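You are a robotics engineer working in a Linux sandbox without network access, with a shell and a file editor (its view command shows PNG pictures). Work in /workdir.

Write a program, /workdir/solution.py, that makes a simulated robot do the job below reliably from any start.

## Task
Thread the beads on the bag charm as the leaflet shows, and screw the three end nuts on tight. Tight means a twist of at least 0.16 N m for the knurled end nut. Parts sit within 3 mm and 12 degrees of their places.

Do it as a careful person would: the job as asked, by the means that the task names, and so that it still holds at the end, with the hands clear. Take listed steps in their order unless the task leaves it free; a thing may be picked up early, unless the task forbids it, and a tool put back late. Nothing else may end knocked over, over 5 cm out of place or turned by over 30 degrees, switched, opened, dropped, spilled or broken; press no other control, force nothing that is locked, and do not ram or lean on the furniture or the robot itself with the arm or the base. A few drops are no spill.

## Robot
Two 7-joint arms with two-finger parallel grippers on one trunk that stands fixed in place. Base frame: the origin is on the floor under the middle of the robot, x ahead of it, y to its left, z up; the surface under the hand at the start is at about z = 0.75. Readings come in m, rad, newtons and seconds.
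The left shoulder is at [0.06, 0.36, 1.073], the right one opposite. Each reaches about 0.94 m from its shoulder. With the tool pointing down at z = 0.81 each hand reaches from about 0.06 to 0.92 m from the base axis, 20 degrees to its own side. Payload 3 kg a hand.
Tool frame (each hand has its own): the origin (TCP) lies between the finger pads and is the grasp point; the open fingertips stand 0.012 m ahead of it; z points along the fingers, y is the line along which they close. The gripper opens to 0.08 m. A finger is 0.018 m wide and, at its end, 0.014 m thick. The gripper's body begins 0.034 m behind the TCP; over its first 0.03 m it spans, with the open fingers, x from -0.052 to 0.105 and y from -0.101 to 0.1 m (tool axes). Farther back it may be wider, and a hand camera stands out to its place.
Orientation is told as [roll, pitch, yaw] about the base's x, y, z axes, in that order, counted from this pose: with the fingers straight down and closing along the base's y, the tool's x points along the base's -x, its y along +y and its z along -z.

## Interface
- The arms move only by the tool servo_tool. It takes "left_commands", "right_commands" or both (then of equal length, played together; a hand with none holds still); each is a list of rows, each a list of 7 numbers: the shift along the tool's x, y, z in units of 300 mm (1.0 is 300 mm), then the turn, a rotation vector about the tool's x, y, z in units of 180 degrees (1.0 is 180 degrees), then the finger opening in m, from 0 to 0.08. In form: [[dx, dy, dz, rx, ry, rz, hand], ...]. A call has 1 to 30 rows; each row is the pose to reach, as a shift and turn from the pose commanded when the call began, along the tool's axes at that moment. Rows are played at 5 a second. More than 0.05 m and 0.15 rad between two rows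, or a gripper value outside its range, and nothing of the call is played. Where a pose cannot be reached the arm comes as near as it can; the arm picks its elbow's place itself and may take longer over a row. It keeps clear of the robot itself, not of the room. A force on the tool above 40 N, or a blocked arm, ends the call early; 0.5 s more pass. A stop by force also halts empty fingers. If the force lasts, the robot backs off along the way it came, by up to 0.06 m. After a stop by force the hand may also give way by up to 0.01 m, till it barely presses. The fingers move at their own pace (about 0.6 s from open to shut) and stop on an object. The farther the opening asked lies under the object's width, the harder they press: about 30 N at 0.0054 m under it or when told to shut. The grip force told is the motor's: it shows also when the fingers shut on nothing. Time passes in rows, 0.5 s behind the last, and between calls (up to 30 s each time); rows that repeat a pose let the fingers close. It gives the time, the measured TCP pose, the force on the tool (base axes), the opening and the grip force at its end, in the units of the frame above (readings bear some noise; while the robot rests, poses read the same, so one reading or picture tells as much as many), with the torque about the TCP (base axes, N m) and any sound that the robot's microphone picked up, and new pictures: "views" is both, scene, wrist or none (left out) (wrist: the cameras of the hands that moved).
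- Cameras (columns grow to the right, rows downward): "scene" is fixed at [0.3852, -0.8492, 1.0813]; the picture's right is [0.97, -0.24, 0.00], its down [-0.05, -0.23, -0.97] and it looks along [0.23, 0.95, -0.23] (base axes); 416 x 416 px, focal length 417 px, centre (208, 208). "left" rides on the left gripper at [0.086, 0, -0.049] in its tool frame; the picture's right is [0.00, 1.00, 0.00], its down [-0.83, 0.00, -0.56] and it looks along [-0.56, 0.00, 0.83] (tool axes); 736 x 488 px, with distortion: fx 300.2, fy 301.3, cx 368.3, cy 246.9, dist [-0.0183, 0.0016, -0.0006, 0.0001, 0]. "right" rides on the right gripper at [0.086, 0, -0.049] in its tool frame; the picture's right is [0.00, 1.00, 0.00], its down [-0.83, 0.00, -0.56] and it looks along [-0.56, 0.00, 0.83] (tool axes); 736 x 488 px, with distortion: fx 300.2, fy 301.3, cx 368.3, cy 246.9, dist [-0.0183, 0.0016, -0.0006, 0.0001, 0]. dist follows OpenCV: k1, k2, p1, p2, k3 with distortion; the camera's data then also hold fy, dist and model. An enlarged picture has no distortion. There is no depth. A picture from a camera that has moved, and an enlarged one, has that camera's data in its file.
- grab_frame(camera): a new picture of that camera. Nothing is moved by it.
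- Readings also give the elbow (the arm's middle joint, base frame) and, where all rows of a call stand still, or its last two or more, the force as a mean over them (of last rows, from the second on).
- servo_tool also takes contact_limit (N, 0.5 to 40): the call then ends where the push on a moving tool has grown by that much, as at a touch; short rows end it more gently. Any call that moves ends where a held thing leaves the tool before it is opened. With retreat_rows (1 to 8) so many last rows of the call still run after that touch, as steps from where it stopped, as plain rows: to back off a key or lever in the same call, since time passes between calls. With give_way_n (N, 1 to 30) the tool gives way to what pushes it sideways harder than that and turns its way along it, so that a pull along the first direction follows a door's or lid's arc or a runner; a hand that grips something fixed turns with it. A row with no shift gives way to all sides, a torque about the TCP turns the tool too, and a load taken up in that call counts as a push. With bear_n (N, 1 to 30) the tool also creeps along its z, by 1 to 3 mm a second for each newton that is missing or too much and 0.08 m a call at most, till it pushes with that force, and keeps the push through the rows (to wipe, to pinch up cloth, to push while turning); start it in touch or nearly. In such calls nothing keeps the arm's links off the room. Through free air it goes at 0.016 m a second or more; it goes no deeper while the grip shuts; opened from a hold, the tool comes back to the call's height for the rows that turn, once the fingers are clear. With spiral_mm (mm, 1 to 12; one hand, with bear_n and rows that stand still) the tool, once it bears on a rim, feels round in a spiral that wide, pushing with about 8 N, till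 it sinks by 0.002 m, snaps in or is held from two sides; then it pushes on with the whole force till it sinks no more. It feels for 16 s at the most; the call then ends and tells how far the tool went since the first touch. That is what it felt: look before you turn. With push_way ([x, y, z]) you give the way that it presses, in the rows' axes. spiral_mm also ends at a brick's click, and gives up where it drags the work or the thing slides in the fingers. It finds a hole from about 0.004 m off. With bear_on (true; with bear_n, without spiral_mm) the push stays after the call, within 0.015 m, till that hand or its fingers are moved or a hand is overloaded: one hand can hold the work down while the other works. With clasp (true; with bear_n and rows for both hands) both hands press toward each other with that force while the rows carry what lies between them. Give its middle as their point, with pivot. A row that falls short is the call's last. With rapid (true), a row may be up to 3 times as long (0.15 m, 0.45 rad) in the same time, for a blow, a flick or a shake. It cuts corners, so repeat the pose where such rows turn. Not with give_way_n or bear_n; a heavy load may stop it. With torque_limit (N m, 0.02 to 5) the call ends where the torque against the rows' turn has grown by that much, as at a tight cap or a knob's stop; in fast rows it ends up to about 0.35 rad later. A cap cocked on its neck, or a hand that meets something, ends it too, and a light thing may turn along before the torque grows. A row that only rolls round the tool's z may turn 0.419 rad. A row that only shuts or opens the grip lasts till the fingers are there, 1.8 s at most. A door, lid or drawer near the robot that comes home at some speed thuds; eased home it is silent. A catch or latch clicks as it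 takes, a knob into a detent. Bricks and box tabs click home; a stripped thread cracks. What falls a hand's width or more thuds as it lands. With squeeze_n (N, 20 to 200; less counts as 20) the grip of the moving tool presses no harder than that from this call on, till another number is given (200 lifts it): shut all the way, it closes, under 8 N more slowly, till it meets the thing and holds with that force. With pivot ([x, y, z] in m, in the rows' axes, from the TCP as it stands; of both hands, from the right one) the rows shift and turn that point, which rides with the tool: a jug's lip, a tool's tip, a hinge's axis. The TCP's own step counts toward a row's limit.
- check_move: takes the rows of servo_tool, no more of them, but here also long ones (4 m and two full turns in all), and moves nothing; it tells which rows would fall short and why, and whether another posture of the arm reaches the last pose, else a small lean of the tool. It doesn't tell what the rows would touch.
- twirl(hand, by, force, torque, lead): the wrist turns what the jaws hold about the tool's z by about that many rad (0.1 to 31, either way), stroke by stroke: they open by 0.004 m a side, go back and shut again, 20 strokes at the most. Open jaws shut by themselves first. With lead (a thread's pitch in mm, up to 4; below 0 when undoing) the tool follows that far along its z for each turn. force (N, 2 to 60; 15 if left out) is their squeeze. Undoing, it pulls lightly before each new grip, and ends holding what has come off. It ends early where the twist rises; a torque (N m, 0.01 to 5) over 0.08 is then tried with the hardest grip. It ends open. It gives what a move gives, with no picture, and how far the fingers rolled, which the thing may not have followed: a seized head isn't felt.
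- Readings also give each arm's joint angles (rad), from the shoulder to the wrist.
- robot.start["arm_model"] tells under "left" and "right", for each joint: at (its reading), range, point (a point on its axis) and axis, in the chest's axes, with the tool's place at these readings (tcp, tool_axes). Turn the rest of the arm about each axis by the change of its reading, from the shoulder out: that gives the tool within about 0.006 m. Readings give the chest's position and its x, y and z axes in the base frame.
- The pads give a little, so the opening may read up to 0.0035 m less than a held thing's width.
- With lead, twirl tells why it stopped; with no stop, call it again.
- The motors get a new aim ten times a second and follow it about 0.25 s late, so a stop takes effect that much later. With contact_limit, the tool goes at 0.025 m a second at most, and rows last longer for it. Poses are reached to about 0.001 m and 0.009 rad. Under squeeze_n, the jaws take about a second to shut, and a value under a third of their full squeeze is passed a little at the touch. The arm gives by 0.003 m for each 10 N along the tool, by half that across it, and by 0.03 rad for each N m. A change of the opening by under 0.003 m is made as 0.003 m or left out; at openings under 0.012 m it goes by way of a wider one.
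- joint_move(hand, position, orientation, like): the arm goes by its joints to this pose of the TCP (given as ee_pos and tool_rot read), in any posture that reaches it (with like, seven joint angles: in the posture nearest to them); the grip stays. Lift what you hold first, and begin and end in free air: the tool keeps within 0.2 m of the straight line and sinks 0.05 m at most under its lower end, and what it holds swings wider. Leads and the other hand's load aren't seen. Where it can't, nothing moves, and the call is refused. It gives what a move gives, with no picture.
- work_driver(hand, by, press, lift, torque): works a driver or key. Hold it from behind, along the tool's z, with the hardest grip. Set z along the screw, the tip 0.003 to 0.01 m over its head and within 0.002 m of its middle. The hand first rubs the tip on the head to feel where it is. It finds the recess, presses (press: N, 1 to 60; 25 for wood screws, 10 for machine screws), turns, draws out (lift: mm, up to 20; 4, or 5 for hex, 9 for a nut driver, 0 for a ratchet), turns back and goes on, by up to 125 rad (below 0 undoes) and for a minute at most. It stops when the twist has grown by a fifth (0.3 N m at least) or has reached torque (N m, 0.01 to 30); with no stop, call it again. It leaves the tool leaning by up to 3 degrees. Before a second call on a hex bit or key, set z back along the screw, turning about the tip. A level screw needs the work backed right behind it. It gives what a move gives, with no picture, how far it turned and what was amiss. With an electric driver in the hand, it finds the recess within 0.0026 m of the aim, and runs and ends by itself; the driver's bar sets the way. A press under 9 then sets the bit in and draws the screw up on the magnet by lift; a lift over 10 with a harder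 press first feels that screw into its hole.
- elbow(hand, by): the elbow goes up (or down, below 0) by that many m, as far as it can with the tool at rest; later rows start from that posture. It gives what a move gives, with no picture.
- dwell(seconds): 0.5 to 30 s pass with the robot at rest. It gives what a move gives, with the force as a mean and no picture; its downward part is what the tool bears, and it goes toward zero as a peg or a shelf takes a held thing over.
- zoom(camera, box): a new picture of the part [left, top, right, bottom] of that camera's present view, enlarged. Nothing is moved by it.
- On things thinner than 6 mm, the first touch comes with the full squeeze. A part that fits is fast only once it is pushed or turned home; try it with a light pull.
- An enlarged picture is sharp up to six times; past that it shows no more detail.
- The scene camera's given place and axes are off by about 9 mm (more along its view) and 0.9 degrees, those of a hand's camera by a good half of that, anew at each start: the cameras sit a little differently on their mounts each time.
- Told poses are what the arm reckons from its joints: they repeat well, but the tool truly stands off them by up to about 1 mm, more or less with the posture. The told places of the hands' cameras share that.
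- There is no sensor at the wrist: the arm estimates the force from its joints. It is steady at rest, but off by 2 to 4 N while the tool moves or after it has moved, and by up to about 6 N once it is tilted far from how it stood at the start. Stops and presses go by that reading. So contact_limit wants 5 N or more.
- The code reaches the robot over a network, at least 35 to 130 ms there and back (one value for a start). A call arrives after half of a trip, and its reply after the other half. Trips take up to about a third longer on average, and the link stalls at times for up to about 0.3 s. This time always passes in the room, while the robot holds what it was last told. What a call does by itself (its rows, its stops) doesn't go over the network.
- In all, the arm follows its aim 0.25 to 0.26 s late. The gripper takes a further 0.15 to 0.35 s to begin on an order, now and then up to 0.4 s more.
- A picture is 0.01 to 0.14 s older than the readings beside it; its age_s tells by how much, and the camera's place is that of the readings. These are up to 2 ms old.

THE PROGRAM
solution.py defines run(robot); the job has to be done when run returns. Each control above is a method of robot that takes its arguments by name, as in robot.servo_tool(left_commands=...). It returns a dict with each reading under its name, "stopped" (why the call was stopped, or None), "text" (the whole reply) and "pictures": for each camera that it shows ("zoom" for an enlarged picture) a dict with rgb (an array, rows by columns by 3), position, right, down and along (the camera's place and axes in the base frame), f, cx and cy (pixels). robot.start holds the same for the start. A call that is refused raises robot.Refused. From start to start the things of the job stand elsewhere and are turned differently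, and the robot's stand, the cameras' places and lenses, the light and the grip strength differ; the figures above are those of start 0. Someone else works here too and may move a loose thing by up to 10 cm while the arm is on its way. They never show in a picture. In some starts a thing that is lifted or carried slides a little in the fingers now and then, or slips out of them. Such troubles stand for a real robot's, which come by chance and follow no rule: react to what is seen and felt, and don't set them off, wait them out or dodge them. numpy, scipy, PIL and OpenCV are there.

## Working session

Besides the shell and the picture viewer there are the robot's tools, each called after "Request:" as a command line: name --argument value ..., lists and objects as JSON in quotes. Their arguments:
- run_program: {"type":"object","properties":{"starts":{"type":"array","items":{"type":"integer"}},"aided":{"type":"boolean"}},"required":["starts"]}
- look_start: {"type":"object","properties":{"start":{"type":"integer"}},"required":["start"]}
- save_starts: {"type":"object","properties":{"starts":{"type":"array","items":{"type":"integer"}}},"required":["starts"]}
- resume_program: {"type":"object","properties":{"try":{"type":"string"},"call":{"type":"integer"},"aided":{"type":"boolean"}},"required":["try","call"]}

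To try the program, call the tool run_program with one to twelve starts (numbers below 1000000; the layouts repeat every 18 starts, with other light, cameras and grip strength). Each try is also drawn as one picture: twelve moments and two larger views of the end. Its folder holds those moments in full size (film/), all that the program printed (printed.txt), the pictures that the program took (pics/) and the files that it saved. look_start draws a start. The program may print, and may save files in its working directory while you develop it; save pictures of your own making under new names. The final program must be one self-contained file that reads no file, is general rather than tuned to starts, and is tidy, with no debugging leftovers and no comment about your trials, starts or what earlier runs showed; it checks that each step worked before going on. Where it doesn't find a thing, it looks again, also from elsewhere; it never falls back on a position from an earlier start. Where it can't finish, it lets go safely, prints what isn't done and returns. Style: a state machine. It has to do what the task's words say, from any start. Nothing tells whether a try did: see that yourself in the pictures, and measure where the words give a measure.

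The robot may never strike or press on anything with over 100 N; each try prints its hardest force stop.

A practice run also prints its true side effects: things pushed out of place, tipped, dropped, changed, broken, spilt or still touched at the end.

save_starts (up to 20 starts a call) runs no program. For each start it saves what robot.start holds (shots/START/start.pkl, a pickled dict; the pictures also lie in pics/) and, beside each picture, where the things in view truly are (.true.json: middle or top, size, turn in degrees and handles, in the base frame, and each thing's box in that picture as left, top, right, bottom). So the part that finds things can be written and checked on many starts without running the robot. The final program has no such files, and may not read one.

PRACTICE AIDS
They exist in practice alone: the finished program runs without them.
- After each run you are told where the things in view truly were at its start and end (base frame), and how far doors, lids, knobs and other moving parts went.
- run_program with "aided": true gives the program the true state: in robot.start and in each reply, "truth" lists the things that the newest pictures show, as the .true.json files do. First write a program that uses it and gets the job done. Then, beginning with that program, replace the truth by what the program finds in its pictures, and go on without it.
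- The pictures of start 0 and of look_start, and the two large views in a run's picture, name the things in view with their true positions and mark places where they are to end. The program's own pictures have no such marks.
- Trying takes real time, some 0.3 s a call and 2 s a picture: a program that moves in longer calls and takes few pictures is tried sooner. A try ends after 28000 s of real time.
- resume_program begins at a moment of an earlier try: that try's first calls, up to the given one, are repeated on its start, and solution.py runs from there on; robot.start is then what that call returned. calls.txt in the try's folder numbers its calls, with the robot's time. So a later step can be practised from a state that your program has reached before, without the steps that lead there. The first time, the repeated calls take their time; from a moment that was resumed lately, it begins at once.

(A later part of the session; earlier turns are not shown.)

Request:
run_program --starts '[36,37,39,41,43,44,47,48,50,51,52,53]' --aided true

```text
start 36: the program ran to its end; ended at 1015 s after 640 calls; force stops 0; side effects: none; picture: runs/022_start36/film.png
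truly, at the start (base frame, m): barrel bead middle [0.835, 0.16, 0.755], turned -72.0 degrees; barrel bead middle [0.752, -0.201, 0.768], turned 118.0 degrees; barrel bead middle [0.637, 0.246, 0.758], turned -179.0 degrees; barrel bead middle [0.582, -0.307, 0.768], turned 122.0 degrees; barrel bead middle [0.635, 0.041, 0.767], turned -94.0 degrees; barrel bead middle [0.65, -0.187, 0.769], turned -7.0 degrees; barrel bead middle [0.551, 0.202, 0.769], turned 172.0 degrees; barrel bead middle [0.695, -0.32, 0.767], turned -174.0 degrees; barrel bead middle [0.758, 0.096, 0.768], turned 175.0 degrees; barrel bead middle [0.544, -0.209, 0.769], turned -35.0 degrees; knurled end nut middle [0.576, 0.091, 0.769], turned 75.0 degrees; knurled end nut middle [0.521, -0.106, 0.769], turned -134.0 degrees; knurled end nut middle [0.558, -0.174, 0.769], turned 31.0 degrees; charm bar middle [0.66, -0.05, 0.817], turned -90.0 degrees; charm work board middle [0.65, -0.05, 0.779], turned -90.0 degrees; pink t-shirt middle [0.625, -0.588, 0.776], its own corners (two of the hem, then the upper outer ends) [[0.57, -0.611, 0.756], [0.595, -0.564, 0.752], [0.634, -0.622, 0.751], [0.623, -0.442, 0.757]], the middle of its top edge [0.664, -0.55, 0.752], 20% lying open
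truly, at the end (base frame, m): barrel bead middle [0.66, -0.049, 0.827], turned -93.0 degrees; barrel bead middle [0.661, -0.05, 0.816], turned 122.0 degrees; barrel bead middle [0.66, -0.014, 0.84], turned -152.0 degrees; barrel bead middle [0.66, -0.084, 0.827], turned 143.0 degrees; barrel bead middle [0.66, -0.014, 0.815], turned -83.0 degrees; barrel bead middle [0.661, -0.05, 0.84], turned -9.0 degrees; barrel bead middle [0.632, -0.04, 0.772], turned 166.0 degrees; barrel bead middle [0.66, -0.085, 0.815], turned -15.0 degrees; barrel bead middle [0.66, -0.015, 0.827], turned 109.0 degrees; barrel bead middle [0.66, -0.084, 0.84], turned -11.0 degrees; knurled end nut middle [0.576, 0.091, 0.769], turned 75.0 degrees; knurled end nut middle [0.521, -0.106, 0.769], turned -134.0 degrees; knurled end nut middle [0.558, -0.174, 0.769], turned 31.0 degrees; pink t-shirt middle [0.625, -0.588, 0.776], its own corners (two of the hem, then the upper outer ends) [[0.57, -0.611, 0.756], [0.595, -0.564, 0.752], [0.634, -0.622, 0.751], [0.623, -0.442, 0.757]], the middle of its top edge [0.664, -0.55, 0.752], 20% lying open
Setback: practice drop
Setback: practice drop
Setback: practice drop
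No white part that can be taken was found.
Not done: white on the middle pin, nut on the right pin, nut on the left pin, nut on the middle pin

start 37: the program ran to its end; ended at 539 s after 355 calls; force stops 0; side effects: none; picture: runs/022_start37/film.png
truly, at the start (base frame, m): barrel bead middle [0.793, 0.211, 0.767], turned 167.0 degrees; barrel bead middle [0.775, -0.043, 0.768], turned 48.0 degrees; barrel bead middle [0.667, 0.268, 0.769], turned 10.0 degrees; barrel bead middle [0.719, -0.028, 0.768], turned -177.0 degrees; barrel bead middle [0.832, 0.163, 0.767], turned 16.0 degrees; barrel bead middle [0.861, -0.072, 0.769], turned -131.0 degrees; barrel bead middle [0.703, 0.243, 0.769], turned -105.0 degrees; barrel bead middle [0.627, -0.173, 0.767], turned -83.0 degrees; barrel bead middle [0.74, 0.243, 0.768], turned 23.0 degrees; barrel bead middle [0.611, -0.028, 0.757], turned -15.0 degrees; knurled end nut middle [0.675, 0.105, 0.769], turned -90.0 degrees; knurled end nut middle [0.665, 0.068, 0.769], turned 37.0 degrees; knurled end nut middle [0.666, -0.054, 0.769], turned 104.0 degrees
truly, at the end (base frame, m): barrel bead middle [0.76, 0.086, 0.815], turned 146.0 degrees; barrel bead middle [0.76, 0.014, 0.827], turned 4.0 degrees; barrel bead middle [0.667, 0.268, 0.769], turned 10.0 degrees; barrel bead middle [0.76, 0.049, 0.816], turned -39.0 degrees; barrel bead middle [0.76, 0.015, 0.815], turned 42.0 degrees; barrel bead middle [0.861, -0.072, 0.769], turned -132.0 degrees; barrel bead middle [0.703, 0.243, 0.769], turned -105.0 degrees; barrel bead middle [0.713, 0.038, 0.769], turned -152.0 degrees; barrel bead middle [0.76, 0.084, 0.827], turned 20.0 degrees; barrel bead middle [0.611, -0.028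, 0.757], turned -15.0 degrees; knurled end nut middle [0.675, 0.105, 0.769], turned -90.0 degrees; knurled end nut middle [0.665, 0.068, 0.769], turned 37.0 degrees; knurled end nut middle [0.666, -0.054, 0.769], turned 104.0 degrees; pink t-shirt middle [0.725, -0.488, 0.776], its own corners (two of the hem, then the upper outer ends) [[0.67, -0.511, 0.756], [0.695, -0.464, 0.752], [0.734, -0.522, 0.751], [0.723, -0.342, 0.757]], the middle of its top edge [0.764, -0.45, 0.752], 20% lying open
Setback: practice drop
Setback: practice drop
No gold part that can be taken was found.
Not done: gold on the middle pin, white on the right pin, white on the left pin, red on the middle pin, white on the middle pin, nut on the right pin, nut on the left pin, nut on the middle pin

start 39: the program ran to its end; ended at 1109 s after 510 calls; force stops 0; side effects: none; picture: runs/022_start39/film.png
truly, at the start (base frame, m): barrel bead middle [0.672, 0.19, 0.767], turned 117.0 degrees; barrel bead middle [0.678, -0.197, 0.768], turned 95.0 degrees; barrel bead middle [0.752, 0.251, 0.769], turned 154.0 degrees; barrel bead middle [0.592, -0.257, 0.768], turned 15.0 degrees; barrel bead middle [0.797, 0.143, 0.757], turned 86.0 degrees; barrel bead middle [0.756, -0.219, 0.769], turned -123.0 degrees; barrel bead middle [0.635, 0.257, 0.769], turned 61.0 degrees; barrel bead middle [0.691, -0.273, 0.767], turned 41.0 degrees; barrel bead middle [0.669, 0.143, 0.768], turned -148.0 degrees; barrel bead middle [0.496, -0.103, 0.757], turned 90.0 degrees; knurled end nut middle [0.568, 0.112, 0.769], turned 12.0 degrees; knurled end nut middle [0.58, 0.0, 0.769], turned -90.0 degrees; knurled end nut middle [0.579, -0.116, 0.769], turned -42.0 degrees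; charm bar middle [0.66, 0.0, 0.817], turned -90.0 degrees; charm work board middle [0.65, 0.0, 0.779], turned -90.0 degrees; pink t-shirt middle [0.625, -0.538, 0.776], its own corners (two of the hem, then the upper outer ends) [[0.57, -0.561, 0.756], [0.596, -0.514, 0.752], [0.634, -0.571, 0.751], [0.624, -0.392, 0.757]], the middle of its top edge [0.665, -0.5, 0.752], 20% lying open
truly, at the end (base frame, m): barrel bead middle [0.66, 0.035, 0.815], turned 79.0 degrees; barrel bead middle [0.659, -0.035, 0.827], turned 92.0 degrees; barrel bead middle [0.659, 0.035, 0.84], turned 126.0 degrees; barrel bead middle [0.659, 0.035, 0.827], turned 7.0 degrees; barrel bead middle [0.66, 0.0, 0.827], turned 7.0 degrees; barrel bead middle [0.661, 0.0, 0.84], turned -131.0 degrees; barrel bead middle [0.659, -0.035, 0.84], turned 41.0 degrees; barrel bead middle [0.659, -0.035, 0.815], turned 58.0 degrees; barrel bead middle [0.66, 0.0, 0.816], turned -146.0 degrees; barrel bead middle [0.66, 0.0, 0.855], turned 123.0 degrees; knurled end nut middle [0.66, 0.035, 0.854], turned 60.0 degrees; knurled end nut middle [0.66, 0.0, 0.869], turned -120.0 degrees; knurled end nut middle [0.66, -0.035, 0.854], turned -38.0 degrees; pink t-shirt middle [0.625, -0.538, 0.776], its own corners (two of the hem, then the upper outer ends) [[0.57, -0.561, 0.756], [0.596, -0.514, 0.752], [0.634, -0.571, 0.751], [0.624, -0.392, 0.757]], the middle of its top edge [0.665, -0.5, 0.752], 20% lying open
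Setback: practice drop
Setback: practice drop
Setback: practice drop
All beads are threaded and the end nuts are tight.

start 41: the program ran to its end; ended at 561 s after 383 calls; force stops 0; side effects: none; picture: runs/022_start41/film.png
truly, at the start (base frame, m): barrel bead middle [0.814, 0.138, 0.767], turned 2.0 degrees; barrel bead middle [0.78, -0.094, 0.768], turned -104.0 degrees; barrel bead middle [0.651, 0.308, 0.769], turned -64.0 degrees; barrel bead middle [0.672, -0.197, 0.768], turned -1.0 degrees; barrel bead middle [0.77, 0.242, 0.767], turned 136.0 degrees; barrel bead middle [0.782, -0.138, 0.769], turned -83.0 degrees; barrel bead middle [0.721, 0.319, 0.769], turned -66.0 degrees; barrel bead middle [0.714, -0.213, 0.767], turned -41.0 degrees; barrel bead middle [0.893, 0.152, 0.756], turned -93.0 degrees; barrel bead middle [0.635, -0.075, 0.769], turned -47.0 degrees; knurled end nut middle [0.679, 0.178, 0.769], turned -40.0 degrees; knurled end nut middle [0.68, 0.05, 0.769], turned -90.0 degrees; knurled end nut middle [0.666, -0.124, 0.769], turned -168.0 degrees; charm bar middle [0.76, 0.05, 0.817], turned -90.0 degrees; charm work board middle [0.75, 0.05, 0.779], turned -90.0 degrees
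truly, at the end (base frame, m): barrel bead middle [0.814, 0.138, 0.767], turned 2.0 degrees; barrel bead middle [0.76, 0.05, 0.816], turned -30.0 degrees; barrel bead middle [0.651, 0.308, 0.769], turned -64.0 degrees; barrel bead middle [0.669, -0.105, 0.77], turned 77.0 degrees; barrel bead middle [0.76, 0.084, 0.815], turned 127.0 degrees; barrel bead middle [0.782, -0.138, 0.769], turned -83.0 degrees; barrel bead middle [0.721, 0.319, 0.769], turned -66.0 degrees; barrel bead middle [0.76, 0.015, 0.815], turned 44.0 degrees; barrel bead middle [0.761, 0.015, 0.827], turned 38.0 degrees; barrel bead middle [0.635, -0.075, 0.769], turned -47.0 degrees; knurled end nut middle [0.679, 0.178, 0.769], turned -40.0 degrees; knurled end nut middle [0.68, 0.05, 0.769], turned -90.0 degrees; knurled end nut middle [0.666, -0.124, 0.769], turned -169.0 degrees; pink t-shirt middle [0.725, -0.488, 0.776], its own corners (two of the hem, then the upper outer ends) [[0.67, -0.511, 0.756], [0.696, -0.464, 0.752], [0.734, -0.521, 0.751], [0.724, -0.342, 0.757]], the middle of its top edge [0.765, -0.449, 0.752], 20% lying open
Setback: practice drop
Setback: the teal part is not on the right pin
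No teal part that can be taken was found.
Not done: teal on the left pin, gold on the middle pin, white on the right pin, white on the left pin, red on the middle pin, white on the middle pin, nut on the right pin, nut on the left pin, nut on the middle pin

start 43: the program ran to its end; ended at 1493 s after 726 calls; force stops 0; side effects: none; picture: runs/022_start43/film.png
truly, at the start (base frame, m): barrel bead middle [0.741, 0.251, 0.767], turned 121.0 degrees; barrel bead middle [0.854, 0.002, 0.768], turned 94.0 degrees; barrel bead middle [0.606, 0.331, 0.757], turned -89.0 degrees; barrel bead middle [0.761, -0.112, 0.768], turned 133.0 degrees; barrel bead middle [0.751, 0.347, 0.767], turned -24.0 degrees; barrel bead middle [0.837, -0.037, 0.769], turned 80.0 degrees; barrel bead middle [0.703, 0.448, 0.757], turned 171.0 degrees; barrel bead middle [0.864, -0.085, 0.767], turned -82.0 degrees; barrel bead middle [0.889, 0.358, 0.756], turned -91.0 degrees; barrel bead middle [0.622, -0.053, 0.769], turned 81.0 degrees; knurled end nut middle [0.656, 0.271, 0.769], turned 38.0 degrees; knurled end nut middle [0.645, 0.145, 0.769], turned 122.0 degrees; knurled end nut middle [0.663, 0.078, 0.769], turned -137.0 degrees; charm bar middle [0.76, 0.15, 0.817], turned -90.0 degrees; charm work board middle [0.75, 0.15, 0.779], turned -90.0 degrees
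truly, at the end (base frame, m): barrel bead middle [0.76, 0.151, 0.827], turned 178.0 degrees; barrel bead middle [0.76, 0.151, 0.816], turned 81.0 degrees; barrel bead middle [0.76, 0.115, 0.84], turned -146.0 degrees; barrel bead middle [0.761, 0.115, 0.827], turned 170.0 degrees; barrel bead middle [0.76, 0.185, 0.815], turned -68.0 degrees; barrel bead middle [0.76, 0.15, 0.84], turned 81.0 degrees; barrel bead middle [0.76, 0.184, 0.84], turned 30.0 degrees; barrel bead middle [0.76, 0.116, 0.815], turned 123.0 degrees; barrel bead middle [0.76, 0.184, 0.827], turned -138.0 degrees; barrel bead middle [0.76, 0.15, 0.855], turned 79.0 degrees; knurled end nut middle [0.76, 0.185, 0.854], turned 24.0 degrees; knurled end nut middle [0.76, 0.115, 0.854], turned 98.0 degrees; knurled end nut middle [0.76, 0.15, 0.869], turned -76.0 degrees; pink t-shirt middle [0.725, -0.388, 0.776], its own corners (two of the hem, then the upper outer ends) [[0.67, -0.411, 0.756], [0.695, -0.364, 0.752], [0.734, -0.422, 0.751], [0.723, -0.242, 0.757]], the middle of its top edge [0.764, -0.35, 0.752], 20% lying open
Setback: practice drop
Setback: practice drop
Setback: practice drop
Setback: the teal part is not on the middle pin
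Setback: practice drop
Setback: practice drop
All beads are threaded and the end nuts are tight.

start 44: the program ran to its end; ended at 1285 s after 770 calls; force stops 0; side effects: none; picture: runs/022_start44/film.png
truly, at the start (base frame, m): barrel bead middle [0.802, 0.227, 0.767], turned -55.0 degrees; barrel bead middle [0.822, -0.083, 0.768], turned 104.0 degrees; barrel bead middle [0.663, 0.044, 0.769], turned -111.0 degrees; barrel bead middle [0.634, -0.242, 0.768], turned -121.0 degrees; barrel bead middle [0.785, 0.12, 0.767], turned 102.0 degrees; barrel bead middle [0.815, -0.196, 0.769], turned -127.0 degrees; barrel bead middle [0.624, 0.193, 0.769], turned -75.0 degrees; barrel bead middle [0.819, -0.253, 0.767], turned 17.0 degrees; barrel bead middle [0.698, 0.182, 0.768], turned -117.0 degrees; barrel bead middle [0.55, -0.152, 0.757], turned -51.0 degrees; knurled end nut middle [0.608, 0.116, 0.769], turned 121.0 degrees; knurled end nut middle [0.589, -0.04, 0.769], turned 143.0 degrees; knurled end nut middle [0.629, -0.191, 0.769], turned -157.0 degrees; charm bar middle [0.71, 0.0, 0.817], turned -90.0 degrees
truly, at the end (base frame, m): barrel bead middle [0.71, 0.0, 0.827], turned -75.0 degrees; barrel bead middle [0.711, 0.0, 0.816], turned 120.0 degrees; barrel bead middle [0.709, -0.035, 0.84], turned -176.0 degrees; barrel bead middle [0.709, -0.035, 0.827], turned -119.0 degrees; barrel bead middle [0.71, 0.035, 0.815], turned 100.0 degrees; barrel bead middle [0.711, -0.001, 0.84], turned -130.0 degrees; barrel bead middle [0.71, 0.034, 0.84], turned -91.0 degrees; barrel bead middle [0.709, -0.035, 0.815], turned 75.0 degrees; barrel bead middle [0.71, 0.035, 0.827], turned -133.0 degrees; barrel bead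 middle [0.71, -0.001, 0.855], turned -35.0 degrees; knurled end nut middle [0.71, 0.035, 0.854], turned -48.0 degrees; knurled end nut middle [0.71, -0.035, 0.854], turned -117.0 degrees; knurled end nut middle [0.678, -0.126, 0.769], turned 173.0 degrees; pink t-shirt middle [0.675, -0.538, 0.776], its own corners (two of the hem, then the upper outer ends) [[0.62, -0.561, 0.756], [0.646, -0.514, 0.752], [0.684, -0.571, 0.751], [0.674, -0.392, 0.757]], the middle of its top edge [0.715, -0.499, 0.752], 20% lying open
Setback: practice drop
Setback: practice drop
Setback: the nut part is not on the right pin
Setback: practice drop
Setback: practice drop
Setback: practice drop
No nut part that can be taken was found.
Not done: nut on the middle pin

start 47: the program ran to its end; ended at 530 s after 360 calls; force stops 0; side effects: none; picture: runs/022_start47/film.png
truly, at the start (base frame, m): barrel bead middle [0.738, 0.27, 0.767], turned -34.0 degrees; barrel bead middle [0.681, -0.03, 0.768], turned 140.0 degrees; barrel bead middle [0.573, 0.216, 0.769], turned -79.0 degrees; barrel bead middle [0.813, -0.174, 0.768], turned -128.0 degrees; barrel bead middle [0.719, 0.237, 0.767], turned -65.0 degrees; barrel bead middle [0.793, -0.005, 0.769], turned -5.0 degrees; barrel bead middle [0.79, 0.336, 0.769], turned 171.0 degrees; barrel bead middle [0.683, -0.138, 0.767], turned 15.0 degrees; barrel bead middle [0.781, 0.25, 0.768], turned -126.0 degrees; barrel bead middle [0.628, -0.086, 0.769], turned -57.0 degrees; knurled end nut middle [0.584, 0.266, 0.769], turned 156.0 degrees; knurled end nut middle [0.586, 0.112, 0.769], turned -33.0 degrees; knurled end nut middle [0.582, 0.034, 0.769], turned 167.0 degrees; pink t-shirt middle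 [0.675, -0.438, 0.776], its own corners (two of the hem, then the upper outer ends) [[0.62, -0.461, 0.756], [0.646, -0.414, 0.752], [0.684, -0.471, 0.751], [0.674, -0.292, 0.757]], the middle of its top edge [0.715, -0.399, 0.752], 20% lying open; charm bar middle [0.71, 0.1, 0.817], turned -90.0 degrees
truly, at the end (base frame, m): barrel bead middle [0.71, 0.136, 0.815], turned -66.0 degrees; barrel bead middle [0.709, 0.101, 0.816], turned 153.0 degrees; barrel bead middle [0.573, 0.216, 0.769], turned -79.0 degrees; barrel bead middle [0.709, 0.065, 0.827], turned -121.0 degrees; barrel bead middle [0.687, 0.117, 0.77], turned -77.0 degrees; barrel bead middle [0.793, -0.005, 0.769], turned -5.0 degrees; barrel bead middle [0.79, 0.336, 0.769], turned 171.0 degrees; barrel bead middle [0.709, 0.066, 0.815], turned 38.0 degrees; barrel bead middle [0.711, 0.136, 0.827], turned -109.0 degrees; barrel bead middle [0.628, -0.086, 0.769], turned -57.0 degrees; knurled end nut middle [0.584, 0.266, 0.769], turned 156.0 degrees; knurled end nut middle [0.586, 0.112, 0.769], turned -33.0 degrees; knurled end nut middle [0.582, 0.034, 0.769], turned 167.0 degrees; pink t-shirt middle [0.675, -0.438, 0.776], its own corners (two of the hem, then the upper outer ends) [[0.62, -0.461, 0.756], [0.646, -0.414, 0.752], [0.684, -0.471, 0.751], [0.674, -0.292, 0.757]], the middle of its top edge [0.715, -0.399, 0.752], 20% lying open
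Setback: practice drop
Setback: the fingers did not close on the gold part
Setback: practice drop
Setback: the gold part is not on the left pin
Setback: practice drop
No gold part that can be taken was found.
Not done: gold on the middle pin, white on the right pin, white on the left pin, red on the middle pin, white on the middle pin, nut on the right pin, nut on the left pin, nut on the middle pin

start 48: the program ran to its end; ended at 939 s after 451 calls; force stops 0; side effects: none; picture: runs/022_start48/film.png
truly, at the start (base frame, m): barrel bead middle [0.686, 0.104, 0.767], turned -47.0 degrees; barrel bead middle [0.654, -0.205, 0.768], turned 29.0 degrees; barrel bead middle [0.541, 0.086, 0.769], turned -98.0 degrees; barrel bead middle [0.608, -0.221, 0.768], turned 18.0 degrees; barrel bead middle [0.676, 0.151, 0.767], turned 66.0 degrees; barrel bead middle [0.757, -0.134, 0.769], turned 151.0 degrees; barrel bead middle [0.739, 0.264, 0.769], turned -27.0 degrees; barrel bead middle [0.733, -0.246, 0.767], turned 88.0 degrees; barrel bead middle [0.773, 0.216, 0.768], turned -36.0 degrees; barrel bead middle [0.537, -0.062, 0.769], turned -93.0 degrees; knurled end nut middle [0.583, 0.047, 0.769], turned 77.0 degrees; knurled end nut middle [0.58, 0.0, 0.769], turned -90.0 degrees; knurled end nut middle [0.579, -0.083, 0.769], turned 26.0 degrees; charm bar middle [0.66, 0.0, 0.817], turned -90.0 degrees; charm work board middle [0.65, 0.0, 0.779], turned -90.0 degrees
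truly, at the end (base frame, m): barrel bead middle [0.66, 0.001, 0.827], turned -40.0 degrees; barrel bead middle [0.66, -0.033, 0.827], turned 35.0 degrees; barrel bead middle [0.66, 0.035, 0.84], turned -87.0 degrees; barrel bead middle [0.659, 0.001, 0.816], turned 23.0 degrees; barrel bead middle [0.66, 0.035, 0.815], turned 63.0 degrees; barrel bead middle [0.661, 0.001, 0.84], turned 169.0 degrees; barrel bead middle [0.661, 0.001, 0.855], turned -139.0 degrees; barrel bead middle [0.66, -0.033, 0.815], turned 97.0 degrees; barrel bead middle [0.66, 0.036, 0.827], turned -42.0 degrees; barrel bead middle [0.66, -0.033, 0.84], turned -100.0 degrees; knurled end nut middle [0.66, 0.036, 0.854], turned 56.0 degrees; knurled end nut middle [0.66, -0.034, 0.854], turned -132.0 degrees; knurled end nut middle [0.66, 0.001, 0.869], turned 100.0 degrees; pink t-shirt middle [0.625, -0.538, 0.776], its own corners (two of the hem, then the upper outer ends) [[0.57, -0.561, 0.756], [0.596, -0.514, 0.752], [0.634, -0.571, 0.751], [0.624, -0.392, 0.757]], the middle of its top edge [0.665, -0.5, 0.752], 20% lying open
Setback: practice drop
Setback: the white part is not on the middle pin
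Setback: practice drop
All beads are threaded and the end nuts are tight.

start 50: the program ran to its end; ended at 1120 s after 661 calls; force stops 0; side effects: none; picture: runs/022_start50/film.png
truly, at the start (base frame, m): barrel bead middle [0.841, 0.1, 0.767], turned -155.0 degrees; barrel bead middle [0.833, -0.089, 0.768], turned -8.0 degrees; barrel bead middle [0.592, 0.1, 0.758], turned -76.0 degrees; barrel bead middle [0.622, -0.23, 0.768], turned -66.0 degrees; barrel bead middle [0.85, 0.136, 0.767], turned 158.0 degrees; barrel bead middle [0.756, -0.213, 0.769], turned -90.0 degrees; barrel bead middle [0.711, 0.29, 0.757], turned -96.0 degrees; barrel bead middle [0.689, -0.221, 0.767], turned 21.0 degrees; barrel bead middle [0.754, 0.146, 0.768], turned -39.0 degrees; barrel bead middle [0.647, -0.093, 0.769], turned -56.0 degrees; knurled end nut middle [0.686, 0.137, 0.769], turned 146.0 degrees; knurled end nut middle [0.68, 0.0, 0.769], turned -90.0 degrees; knurled end nut middle [0.695, -0.107, 0.769], turned 36.0 degrees; charm bar middle [0.76, 0.0, 0.817], turned -90.0 degrees; charm work board middle [0.75, 0.0, 0.779], turned -90.0 degrees
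truly, at the end (base frame, m): barrel bead middle [0.76, 0.001, 0.827], turned 147.0 degrees; barrel bead middle [0.759, 0.001, 0.816], turned 19.0 degrees; barrel bead middle [0.759, 0.001, 0.855], turned -37.0 degrees; barrel bead middle [0.76, -0.034, 0.827], turned -17.0 degrees; barrel bead middle [0.76, 0.035, 0.815], turned -62.0 degrees; barrel bead middle [0.76, 0.001, 0.84], turned -90.0 degrees; barrel bead middle [0.759, 0.035, 0.84], turned -57.0 degrees; barrel bead middle [0.76, -0.034, 0.815], turned 20.0 degrees; barrel bead middle [0.76, 0.036, 0.827], turned -51.0 degrees; barrel bead middle [0.761, -0.034, 0.84], turned -66.0 degrees; knurled end nut middle [0.719, 0.043, 0.769], turned 142.0 degrees; knurled end nut middle [0.76, 0.036, 0.854], turned -110.0 degrees; knurled end nut middle [0.76, -0.034, 0.854], turned 116.0 degrees
Setback: practice drop
Setback: the fingers did not close on the white part
Setback: practice drop
Setback: practice drop
No nut part that can be taken was found.
Not done: nut on the middle pin

start 51: the program ran to its end; ended at 1184 s after 721 calls; force stops 0; side effects: none; picture: runs/022_start51/film.png
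truly, at the start (base frame, m): barrel bead middle [0.851, 0.201, 0.767], turned 169.0 degrees; barrel bead middle [0.755, -0.22, 0.768], turned 93.0 degrees; barrel bead middle [0.634, 0.234, 0.769], turned -176.0 degrees; barrel bead middle [0.849, -0.249, 0.768], turned -79.0 degrees; barrel bead middle [0.889, 0.088, 0.755], turned 14.0 degrees; barrel bead middle [0.839, -0.208, 0.769], turned -54.0 degrees; barrel bead middle [0.809, 0.236, 0.769], turned 128.0 degrees; barrel bead middle [0.612, -0.21, 0.755], turned -140.0 degrees; barrel bead middle [0.745, 0.157, 0.768], turned 111.0 degrees; barrel bead middle [0.639, -0.144, 0.769], turned -33.0 degrees; knurled end nut middle [0.71, 0.047, 0.769], turned -86.0 degrees; knurled end nut middle [0.68, 0.0, 0.769], turned -90.0 degrees; knurled end nut middle [0.665, -0.082, 0.769], turned 94.0 degrees; charm bar middle [0.76, 0.0, 0.817], turned -90.0 degrees; pink t-shirt middle [0.725, -0.538, 0.776], its own corners (two of the hem, then the upper outer ends) [[0.67, -0.561, 0.756], [0.696, -0.514, 0.752], [0.734, -0.571, 0.751], [0.724, -0.392, 0.757]], the middle of its top edge [0.765, -0.499, 0.752], 20% lying open; charm work board middle [0.75, 0.0, 0.779], turned -90.0 degrees
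truly, at the end (base frame, m): barrel bead middle [0.759, 0.035, 0.815], turned 142.0 degrees; barrel bead middle [0.76, -0.034, 0.827], turned 97.0 degrees; barrel bead middle [0.76, 0.0, 0.855], turned -178.0 degrees; barrel bead middle [0.76, 0.036, 0.827], turned -81.0 degrees; barrel bead middle [0.759, 0.0, 0.827], turned 142.0 degrees; barrel bead middle [0.76, 0.001, 0.84], turned -49.0 degrees; barrel bead middle [0.76, 0.036, 0.84], turned 106.0 degrees; barrel bead middle [0.76, -0.034, 0.815], turned -88.0 degrees; barrel bead middle [0.759, 0.0, 0.816], turned 106.0 degrees; barrel bead middle [0.761, -0.034, 0.84], turned -34.0 degrees; knurled end nut middle [0.76, -0.034, 0.854], turned 23.0 degrees; knurled end nut middle [0.749, -0.048, 0.815], turned 22.0 degrees; knurled end nut middle [0.732, 0.01, 0.772], turned 151.0 degrees
Setback: practice drop
Setback: practice drop
Setback: practice drop
Setback: practice drop
Setback: practice drop
Setback: practice drop
Setback: the nut part is not on the right pin
Setback: practice drop
No nut part that can be taken was found.
Not done: nut on the left pin, nut on the middle pin

start 52: the program ran to its end; ended at 534 s after 338 calls; force stops 0; side effects: none; picture: runs/022_start52/film.png
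truly, at the start (base frame, m): barrel bead middle [0.797, 0.21, 0.767], turned 100.0 degrees; barrel bead middle [0.685, -0.108, 0.768], turned 19.0 degrees; barrel bead middle [0.787, 0.395, 0.757], turned 81.0 degrees; barrel bead middle [0.669, -0.051, 0.768], turned -137.0 degrees; barrel bead middle [0.812, 0.266, 0.767], turned 57.0 degrees; barrel bead middle [0.809, -0.013, 0.769], turned -96.0 degrees; barrel bead middle [0.665, 0.283, 0.769], turned -176.0 degrees; barrel bead middle [0.712, -0.169, 0.767], turned -155.0 degrees; barrel bead middle [0.679, 0.316, 0.768], turned -102.0 degrees; barrel bead middle [0.583, -0.032, 0.769], turned -83.0 degrees; knurled end nut middle [0.624, 0.212, 0.769], turned -67.0 degrees; knurled end nut middle [0.611, 0.127, 0.769], turned -58.0 degrees; knurled end nut middle [0.618, -0.003, 0.769], turned 102.0 degrees; charm bar middle [0.71, 0.1, 0.817], turned -90.0 degrees; charm work board middle [0.7, 0.1, 0.779], turned -90.0 degrees
truly, at the end (base frame, m): barrel bead middle [0.682, 0.112, 0.77], turned 64.0 degrees; barrel bead middle [0.71, 0.065, 0.827], turned 40.0 degrees; barrel bead middle [0.787, 0.395, 0.757], turned 81.0 degrees; barrel bead middle [0.709, 0.099, 0.816], turned -126.0 degrees; barrel bead middle [0.71, 0.134, 0.815], turned 44.0 degrees; barrel bead middle [0.809, -0.013, 0.769], turned -96.0 degrees; barrel bead middle [0.665, 0.283, 0.769], turned -176.0 degrees; barrel bead middle [0.709, 0.065, 0.815], turned -150.0 degrees; barrel bead middle [0.71, 0.134, 0.827], turned -68.0 degrees; barrel bead middle [0.583, -0.032, 0.769], turned -83.0 degrees; knurled end nut middle [0.624, 0.212, 0.769], turned -67.0 degrees; knurled end nut middle [0.611, 0.127, 0.769], turned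 -58.0 degrees; knurled end nut middle [0.618, -0.003, 0.769], turned 102.0 degrees; pink t-shirt middle [0.675, -0.438, 0.776], its own corners (two of the hem, then the upper outer ends) [[0.62, -0.461, 0.756], [0.646, -0.414, 0.752], [0.684, -0.471, 0.751], [0.674, -0.292, 0.757]], the middle of its top edge [0.715, -0.399, 0.752], 20% lying open
Setback: practice drop
Setback: practice drop
No gold part that can be taken was found.
Not done: gold on the middle pin, white on the right pin, white on the left pin, red on the middle pin, white on the middle pin, nut on the right pin, nut on the left pin, nut on the middle pin

start 53: the program ran to its end; ended at 575 s after 442 calls; force stops 0; side effects: none; picture: runs/022_start53/film.png
truly, at the start (base frame, m): barrel bead middle [0.791, 0.239, 0.755], turned -102.0 degrees; barrel bead middle [0.795, -0.11, 0.758], turned -94.0 degrees; barrel bead middle [0.585, 0.208, 0.769], turned 96.0 degrees; barrel bead middle [0.642, -0.197, 0.756], turned 39.0 degrees; barrel bead middle [0.683, 0.212, 0.767], turned 66.0 degrees; barrel bead middle [0.7, -0.07, 0.769], turned -45.0 degrees; barrel bead middle [0.576, 0.358, 0.769], turned -49.0 degrees; barrel bead middle [0.603, -0.106, 0.767], turned 114.0 degrees; barrel bead middle [0.627, 0.235, 0.768], turned 129.0 degrees; barrel bead middle [0.529, -0.104, 0.769], turned 25.0 degrees; knurled end nut middle [0.564, 0.262, 0.769], turned 118.0 degrees; knurled end nut middle [0.575, 0.116, 0.769], turned 6.0 degrees; knurled end nut middle [0.586, -0.039, 0.769], turned -134.0 degrees; charm bar middle [0.66, 0.1, 0.817], turned -90.0 degrees; charm work board middle [0.65, 0.1, 0.779], turned -90.0 degrees; pink t-shirt middle [0.625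, -0.438, 0.776], its own corners (two of the hem, then the upper outer ends) [[0.57, -0.461, 0.756], [0.596, -0.414, 0.752], [0.634, -0.471, 0.751], [0.624, -0.292, 0.757]], the middle of its top edge [0.665, -0.4, 0.752], 20% lying open
truly, at the end (base frame, m): barrel bead middle [0.66, 0.136, 0.815], turned 70.0 degrees; barrel bead middle [0.661, 0.135, 0.827], turned -62.0 degrees; barrel bead middle [0.585, 0.208, 0.769], turned 96.0 degrees; barrel bead middle [0.66, 0.066, 0.827], turned -1.0 degrees; barrel bead middle [0.646, 0.124, 0.77], turned 92.0 degrees; barrel bead middle [0.7, -0.07, 0.769], turned -45.0 degrees; barrel bead middle [0.576, 0.358, 0.769], turned -49.0 degrees; barrel bead middle [0.661, 0.066, 0.815], turned 103.0 degrees; barrel bead middle [0.66, 0.1, 0.816], turned 37.0 degrees; barrel bead middle [0.529, -0.104, 0.769], turned 25.0 degrees; knurled end nut middle [0.564, 0.262, 0.769], turned 118.0 degrees; knurled end nut middle [0.575, 0.116, 0.769], turned 6.0 degrees; knurled end nut middle [0.586, -0.039, 0.769], turned -134.0 degrees; pink t-shirt middle [0.625, -0.438, 0.776], its own corners (two of the hem, then the upper outer ends) [[0.57, -0.461, 0.756], [0.596, -0.414, 0.752], [0.634, -0.471, 0.751], [0.624, -0.292, 0.757]], the middle of its top edge [0.665, -0.4, 0.752], 20% lying open; charm bar middle [0.66, 0.101, 0.817], turned -90.0 degrees; shipping label middle [0.655, -0.66, 0.825], turned -90.0 degrees
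Setback: the fingers did not close on the gold part
Setback: practice drop
Setback: the gold part is not on the left pin
Setback: practice drop
Setback: practice drop
Setback: the teal part is not on the middle pin
Setback: practice drop
Setback: the teal part has slid in the fingers
No gold part that can be taken was found.
Not done: gold on the middle pin, white on the right pin, white on the left pin, red on the middle pin, white on the middle pin, nut on the right pin, nut on the left pin, nut on the middle pin
```

```bash
cd /workdir; for s in 36 37 41 44 47 50 51 52 53; do echo "== $s"; n=$(grep -n "DROP" runs/022_start$s/log.txt | tail -1 | cut -d: -f1); tail -n +$n runs/022_start$s/log.txt | grep "DROP\| part \|no grasp\|grasp " | cut -c1-175 | head -4; done; echo; grep -h "torque 0\|  grip" runs/022_*/log.txt | awk '{print $3,$4,$5}' | tr '\n' ';' | cut -c1-1500
```

```text
== 36
 383.2 #258    DROP white at [-19.3, 10.0, 902.9]
 407.6 #277    part nut [630.8, -38.9, 773.4] axis [0.0, 0.0, 1.0] score 1.22 moved [1.3, -3.0, 4.4] bottom 766.4 TRUE white tilt 0 err [-1.2, 1.1, 1.4]
 414.8 #282    part nut [575.5, 91.9, 770.0] axis [0.0, 0.0, 1.0] score 0.91 moved [-0.3, 1.8, 1.0] bottom 763.0 TRUE nut tilt 0 err [-0.5, 0.9, 1.0]
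 428.5 #289    part white [638.5, 245.8, 757.2] axis [-0.02, 1.0, 0.0] score 0.90 moved [0.5, -2.3, 0.2] bottom 748.8 TRUE white tilt 90 err [1.5, -0.2, -0.8]
== 37
 141.6 #92    DROP gold at [-4.1, 48.4, 892.7]
 168.6 #112    part gold [703.0, 91.4, 769.0] axis [0.0, 0.0, 1.0] score 1.09 moved [2.2, 0.2, -0.0] bottom 763.5 TRUE gold tilt 0 err [-1.0, -0.6, 2.0]
 168.6 #112    grasp left [704.9, 90.9, 779.0] yaw -15 lean 20 staged in tool [5.3, 0.0, 8.8] room 5.9 stretch 0.561
 191.2 #126    part gold [699.4, 172.7, 767.5] axis [0.0, 0.0, 1.0] score 1.21 moved [0.4, -1.6, 0.0] bottom 762.0 TRUE gold tilt 0 err [-0.6, -1.3, 0.5]
== 41
 244.4 #153    DROP teal at [1.7, -40.4, 884.2]
 259.7 #166    SETBACK the teal part is not on the right pin
 283.8 #186    part teal [669.7, -103.0, 770.2] axis [-0.98, 0.21, 0.0] score 0.96 moved [1.2, 0.9, 1.2] bottom 761.3 TRUE teal tilt 90 err [0.7, 2.0, 0.2]
 283.8 #186    no grasp
== 44
 881.6 #552    DROP nut at [10.3, 34.7, 877.8]
1068.2 #617    part white [677.4, -125.9, 769.6] axis [0.0, 0.0, 1.0] score 0.86 moved [1.4, -2.8, 0.6] bottom 762.6 TRUE nut tilt 180 err [-0.6, 0.1, 0.6]
1078.2 #622    part nut [585.7, 220.6, 760.3] axis [-0.05, 1.0, 0.0] score 0.42 moved [-4.3, -9.8, -8.7] bottom 752.9 TRUE gold tilt 0 err [-124.3, 185.6, -54.7]
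1095.5 #637    part white [677.4, -125.9, 769.1] axis [0.0, 0.0, 1.0] score 0.81 moved [1.4, -0.7, 0.1] bottom 762.1 TRUE nut tilt 180 err [-0.6, 0.1, 0.1]
== 47
 199.9 #151    DROP gold at [10.6, 36.8, 878.3]
 211.5 #161    part teal [682.4, -28.8, 767.6] axis [0.0, 0.0, 1.0] score 1.26 moved [2.7, 0.9, -1.4] bottom 761.6 TRUE teal tilt 0 err [1.4, 1.2, -0.4]
 211.5 #161    grasp left [682.4, -28.8, 774.9] yaw -60 lean 0 direct in tool [0.0, 0.0, 7.3] room 15.7 stretch 0.652
 241.8 #181    part teal [812.3, -174.0, 768.4] axis [0.0, 0.0, 1.0] score 1.09 moved [4.4, -8.4, -0.6] bottom 762.4 TRUE teal tilt 0 err [-0.7, 0.0, 0.4]
== 50
 776.7 #458    DROP nut at [-67.0, 0.4, 862.5]
 800.0 #479    part nut [683.5, 0.7, 768.5] axis [0.0, 0.0, 1.0] score 0.79 moved [1.2, -0.1, -0.5] bottom 761.5 TRUE nut tilt 0 err [0.5, -0.3, -0.5]
 800.0 #479    grasp left [683.5, 0.7, 776.5] yaw -15 lean 0 direct in tool [0.0, 0.0, 8.0] room 7.5 stretch 0.638
 941.9 #526    part white [635.0, 242.3, 755.7] axis [0.0, 0.0, 1.0] score 0.49 moved [-5.8, -4.6, -13.3] bottom 748.7 TRUE nut tilt 0 err [-84.0, 199.3, -13.3]
== 51
 998.8 #584    DROP nut at [-19.2, 10.3, 903.1]
1022.0 #604    part nut [635.8, 221.3, 766.1] axis [1.0, -0.03, 0.0] score 0.47 moved [-6.3, 5.3, -2.9] bottom 758.7 TRUE gold tilt 0 err [-123.2, 186.3, -48.9]
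1044.6 #620    part nut [732.4, 10.7, 772.8] axis [0.0, 0.0, 1.0] score 0.67 moved [-0.5, -1.6, 3.8] bottom 765.8 TRUE nut tilt 0 err [0.4, 0.7, 0.8]
1064.2 #636    part nut [644.7, 262.9, 762.3] axis [0.06, -1.0, 0.0] score 0.48 moved [2.7, 14.9, -6.7] bottom 754.9 TRUE gold tilt 0 err [-114.3, 227.9, -52.7]
== 52
 180.1 #125    DROP teal at [-17.8, -134.8, 882.4]
 206.9 #146    part teal [680.4, -35.4, 768.8] axis [0.0, 0.0, 1.0] score 1.31 moved [-2.8, -1.0, -0.2] bottom 762.8 TRUE teal tilt 0 err [-1.6, -0.4, 0.8]
 206.9 #146    grasp left [680.4, -35.4, 776.1] yaw -60 lean 0 direct in tool [0.0, 0.0, 7.3] room 17.8 stretch 0.654
 233.6 #165    part teal [677.2, 315.9, 768.7] axis [0.0, 0.0, 1.0] score 1.32 moved [0.8, 0.3, -0.3] bottom 762.7 TRUE teal tilt 0 err [-1.8, -0.1, 0.7]
== 53
 328.9 #236    DROP teal at [10.9, 1.0, 892.6]
 346.4 #248    part nut [643.6, -195.6, 760.8] axis [0.0, 0.0, 1.0] score 0.38 moved [9.5, -18.3, -8.2] bottom 753.8 TRUE teal tilt 0 err [1.6, 1.4, 4.8]
 370.9 #267    part teal [641.8, -195.9, 756.1] axis [0.0, 0.0, 1.0] score 1.19 moved [1.7, 1.4, -0.9] bottom 750.1 TRUE teal tilt 0 err [-0.2, 1.1, 0.1]
 370.9 #267    grasp right [641.8, -195.9, 763.4] yaw 90 lean 0 direct in tool [0.0, 0.0, 7.3] room 5.9 stretch 0.527

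grip 25.6 gap;torque 0.2 False;torque 0.185 True;grip 25.3 gap;torque 0.2 False;torque 0.185 False;torque 0.17 True;grip 26.4 gap;torque 0.2 False;torque 0.185 False;torque 0.17 False;torque 0.17 True;grip 23.2 gap;torque 0.2 False;torque 0.185 False;torque 0.17 False;torque 0.17 False;torque 0.165 True;torque 0.2 False;torque 0.185 False;torque 0.17 False;torque 0.17 False;torque 0.165 False;torque 0.165 True;grip 23.0 gap;torque 0.2 False;torque 0.185 False;torque 0.17 True;grip 22.2 gap;torque 0.2 True;torque 0.2 False;torque 0.185 False;torque 0.17 False;torque 0.17 False;torque 0.165 False;torque 0.165 True;grip 21.3 gap;torque 0.2 True;torque 0.2 False;torque 0.185 False;torque 0.17 False;torque 0.17 False;torque 0.165 False;torque 0.165 True;grip 21.7 gap;torque 0.2 True;grip 19.9 gap;torque 0.2 True;grip 19.8 gap;torque 0.2 True;grip 21.5 gap;torque 0.2 True;
```

```bash
cd /workdir; for s in 24 30; do grep -B3 -A14 -m1 "held thing left" runs/020_start$s/log.txt | grep "grasp\|reply\| part " | cut -c1-170; done; grep -B4 -m1 "held thing left" runs/016_start10/log.txt | grep "grasp\|reply" | cut -c1-150; grep -B6 -A3 "has slid" runs/022_start53/log.txt | cut -c1-230
```

```text
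 194.7 #137    reply servo_tool [0.7354, 0.1816, 0.8628] [0.7, -0.6, 1.6] gap 0.0 stopped in row 5 (left hand): the held thing left the tool; the commanded pose is now th
 214.6 #155    part gold [739.4, 192.4, 767.1] axis [0.0, 0.0, 1.0] score 1.19 moved [0.6, 0.4, -1.9] bottom 761.6 TRUE gold tilt 0 err [-1.6, 0.4, 0.1]
 214.6 #155    grasp left [739.4, 192.4, 774.9] yaw -45 lean 0 direct in tool [0.0, 0.0, 7.8] room 25.0 stretch 0.619
 529.5 #304    reply servo_tool [0.5881, 0.0444, 0.8641] [-2.6, 1.1, -0.5] gap 0.0 stopped in row 6 (left hand): the held thing left the tool; the commanded pose is now t
 547.1 #321    part nut [593.8, 32.4, 769.3] axis [0.91, -0.42, 0.0] score 0.81 moved [3.9, -2.7, 0.3] bottom 761.9 TRUE nut tilt 89 err [-0.2, -0.6, 0.3]
 547.1 #321    no grasp
 551.8 #325    part nut [578.9, -0.3, 769.9] axis [0.0, 0.0, 1.0] score 0.92 moved [0.8, -3.4, 0.9] bottom 762.9 TRUE nut tilt 0 err [-1.1, -0.3, 0.9]
 126.0 #82    grasp left [747.2, 225.6, 775.1] yaw 60 lean 0 direct in tool [0.0, 0.0, 7.8] room 18.7 stretch 0.619
 138.4 #88    reply servo_tool [0.7439, 0.2067, 0.8672] [-1.2, 0.2, 2.1] gap 0.0 stopped in row 8 (left hand): the held thing left the tool; the comma
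 424.9 #303    grasp right [627.5, -123.8, 775.1] yaw 0 lean 0 direct in tool [0.0, 0.0, 7.3] room 31.3 stretch 0.534
 429.4 #305    lower left 0.4 miss [0.2, 0.4, -0.4] F [0.1, 0.1, 2.5] gap 0.0251
 430.9 #306    lower left 0.4 miss [0.5, -0.4, -0.4] F [0.7, 1.3, 2.8] gap 0.0251
 433.8 #308 ALIGN  right 
 439.7 #312    tip 2 [659.3, 136.1, 854.0] 0.87 TRUE err tool [0.4, 0.6, -0.0]
 439.7 #313    in hand teal [2.0, 0.5, 10.5] axis [-0.0, 0.0, -1.0] score 0.53 expected [0.1, 0.0, 7.6] [0.0, 0.0, -1.0] gap 0.0159 TRUE teal tilt 180 err [-1.0, -0.3, 4.4]
 439.7 #313    SETBACK the teal part has slid in the fingers
 439.7 #313 RECOVER   
 441.5 #314 SET_DOWN   
 441.5 #314    set down [574.7, 25.9, 775.6] yaw 60 lean 0
```

```bash
cd /workdir; ls; ls dev runs | head -120; wc -l dev/sol.py; nproc
```

```text
dev
pics
runs
shots
solution.py
start0
dev:
base.py
core.py
hook.py
m1.py
mk.sh
mont.py
res.py
sol.py
sol_016.py
src
t_board.py
t_cal.py
t_cal2.py
t_chk.py
t_hand.py
t_leaf.py
t_nut.py
t_onpin.py
t_part.py
t_plan.py
t_plate.py
t_plate2.py
t_surv.py
t_surv2.py
t_tip.py
tab.py
tab2.py
util.py
v1.png
v2.png
x_check.py
x_drop.py
x_short.py
x_show.py
x_stroke.py
x_tw.py

runs:
002_start1
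003_start0
004_start0
005_start12
006_start12
007_start12
008_start12
009_start12
010_start0
010_start10
010_start14
010_start17
010_start6
010_start7
011_start12
012_start12
013_start12
014_start12
015_start12
015_start6
016_start0
016_start1
016_start10
016_start13
016_start14
016_start15
016_start17
016_start3
016_start4
016_start5
016_start7
016_start9
017_start13
018_start13
019_start14
020_start18
020_start20
020_start22
020_start24
020_start26
020_start27
020_start28
020_start29
020_start30
020_start31
020_start32
020_start34
021_start26
022_start36
022_start37
022_start39
022_start41
022_start43
022_start44
022_start47
022_start48
022_start50
022_start51
022_start52
022_start53
1310 dev/sol.py
2
```

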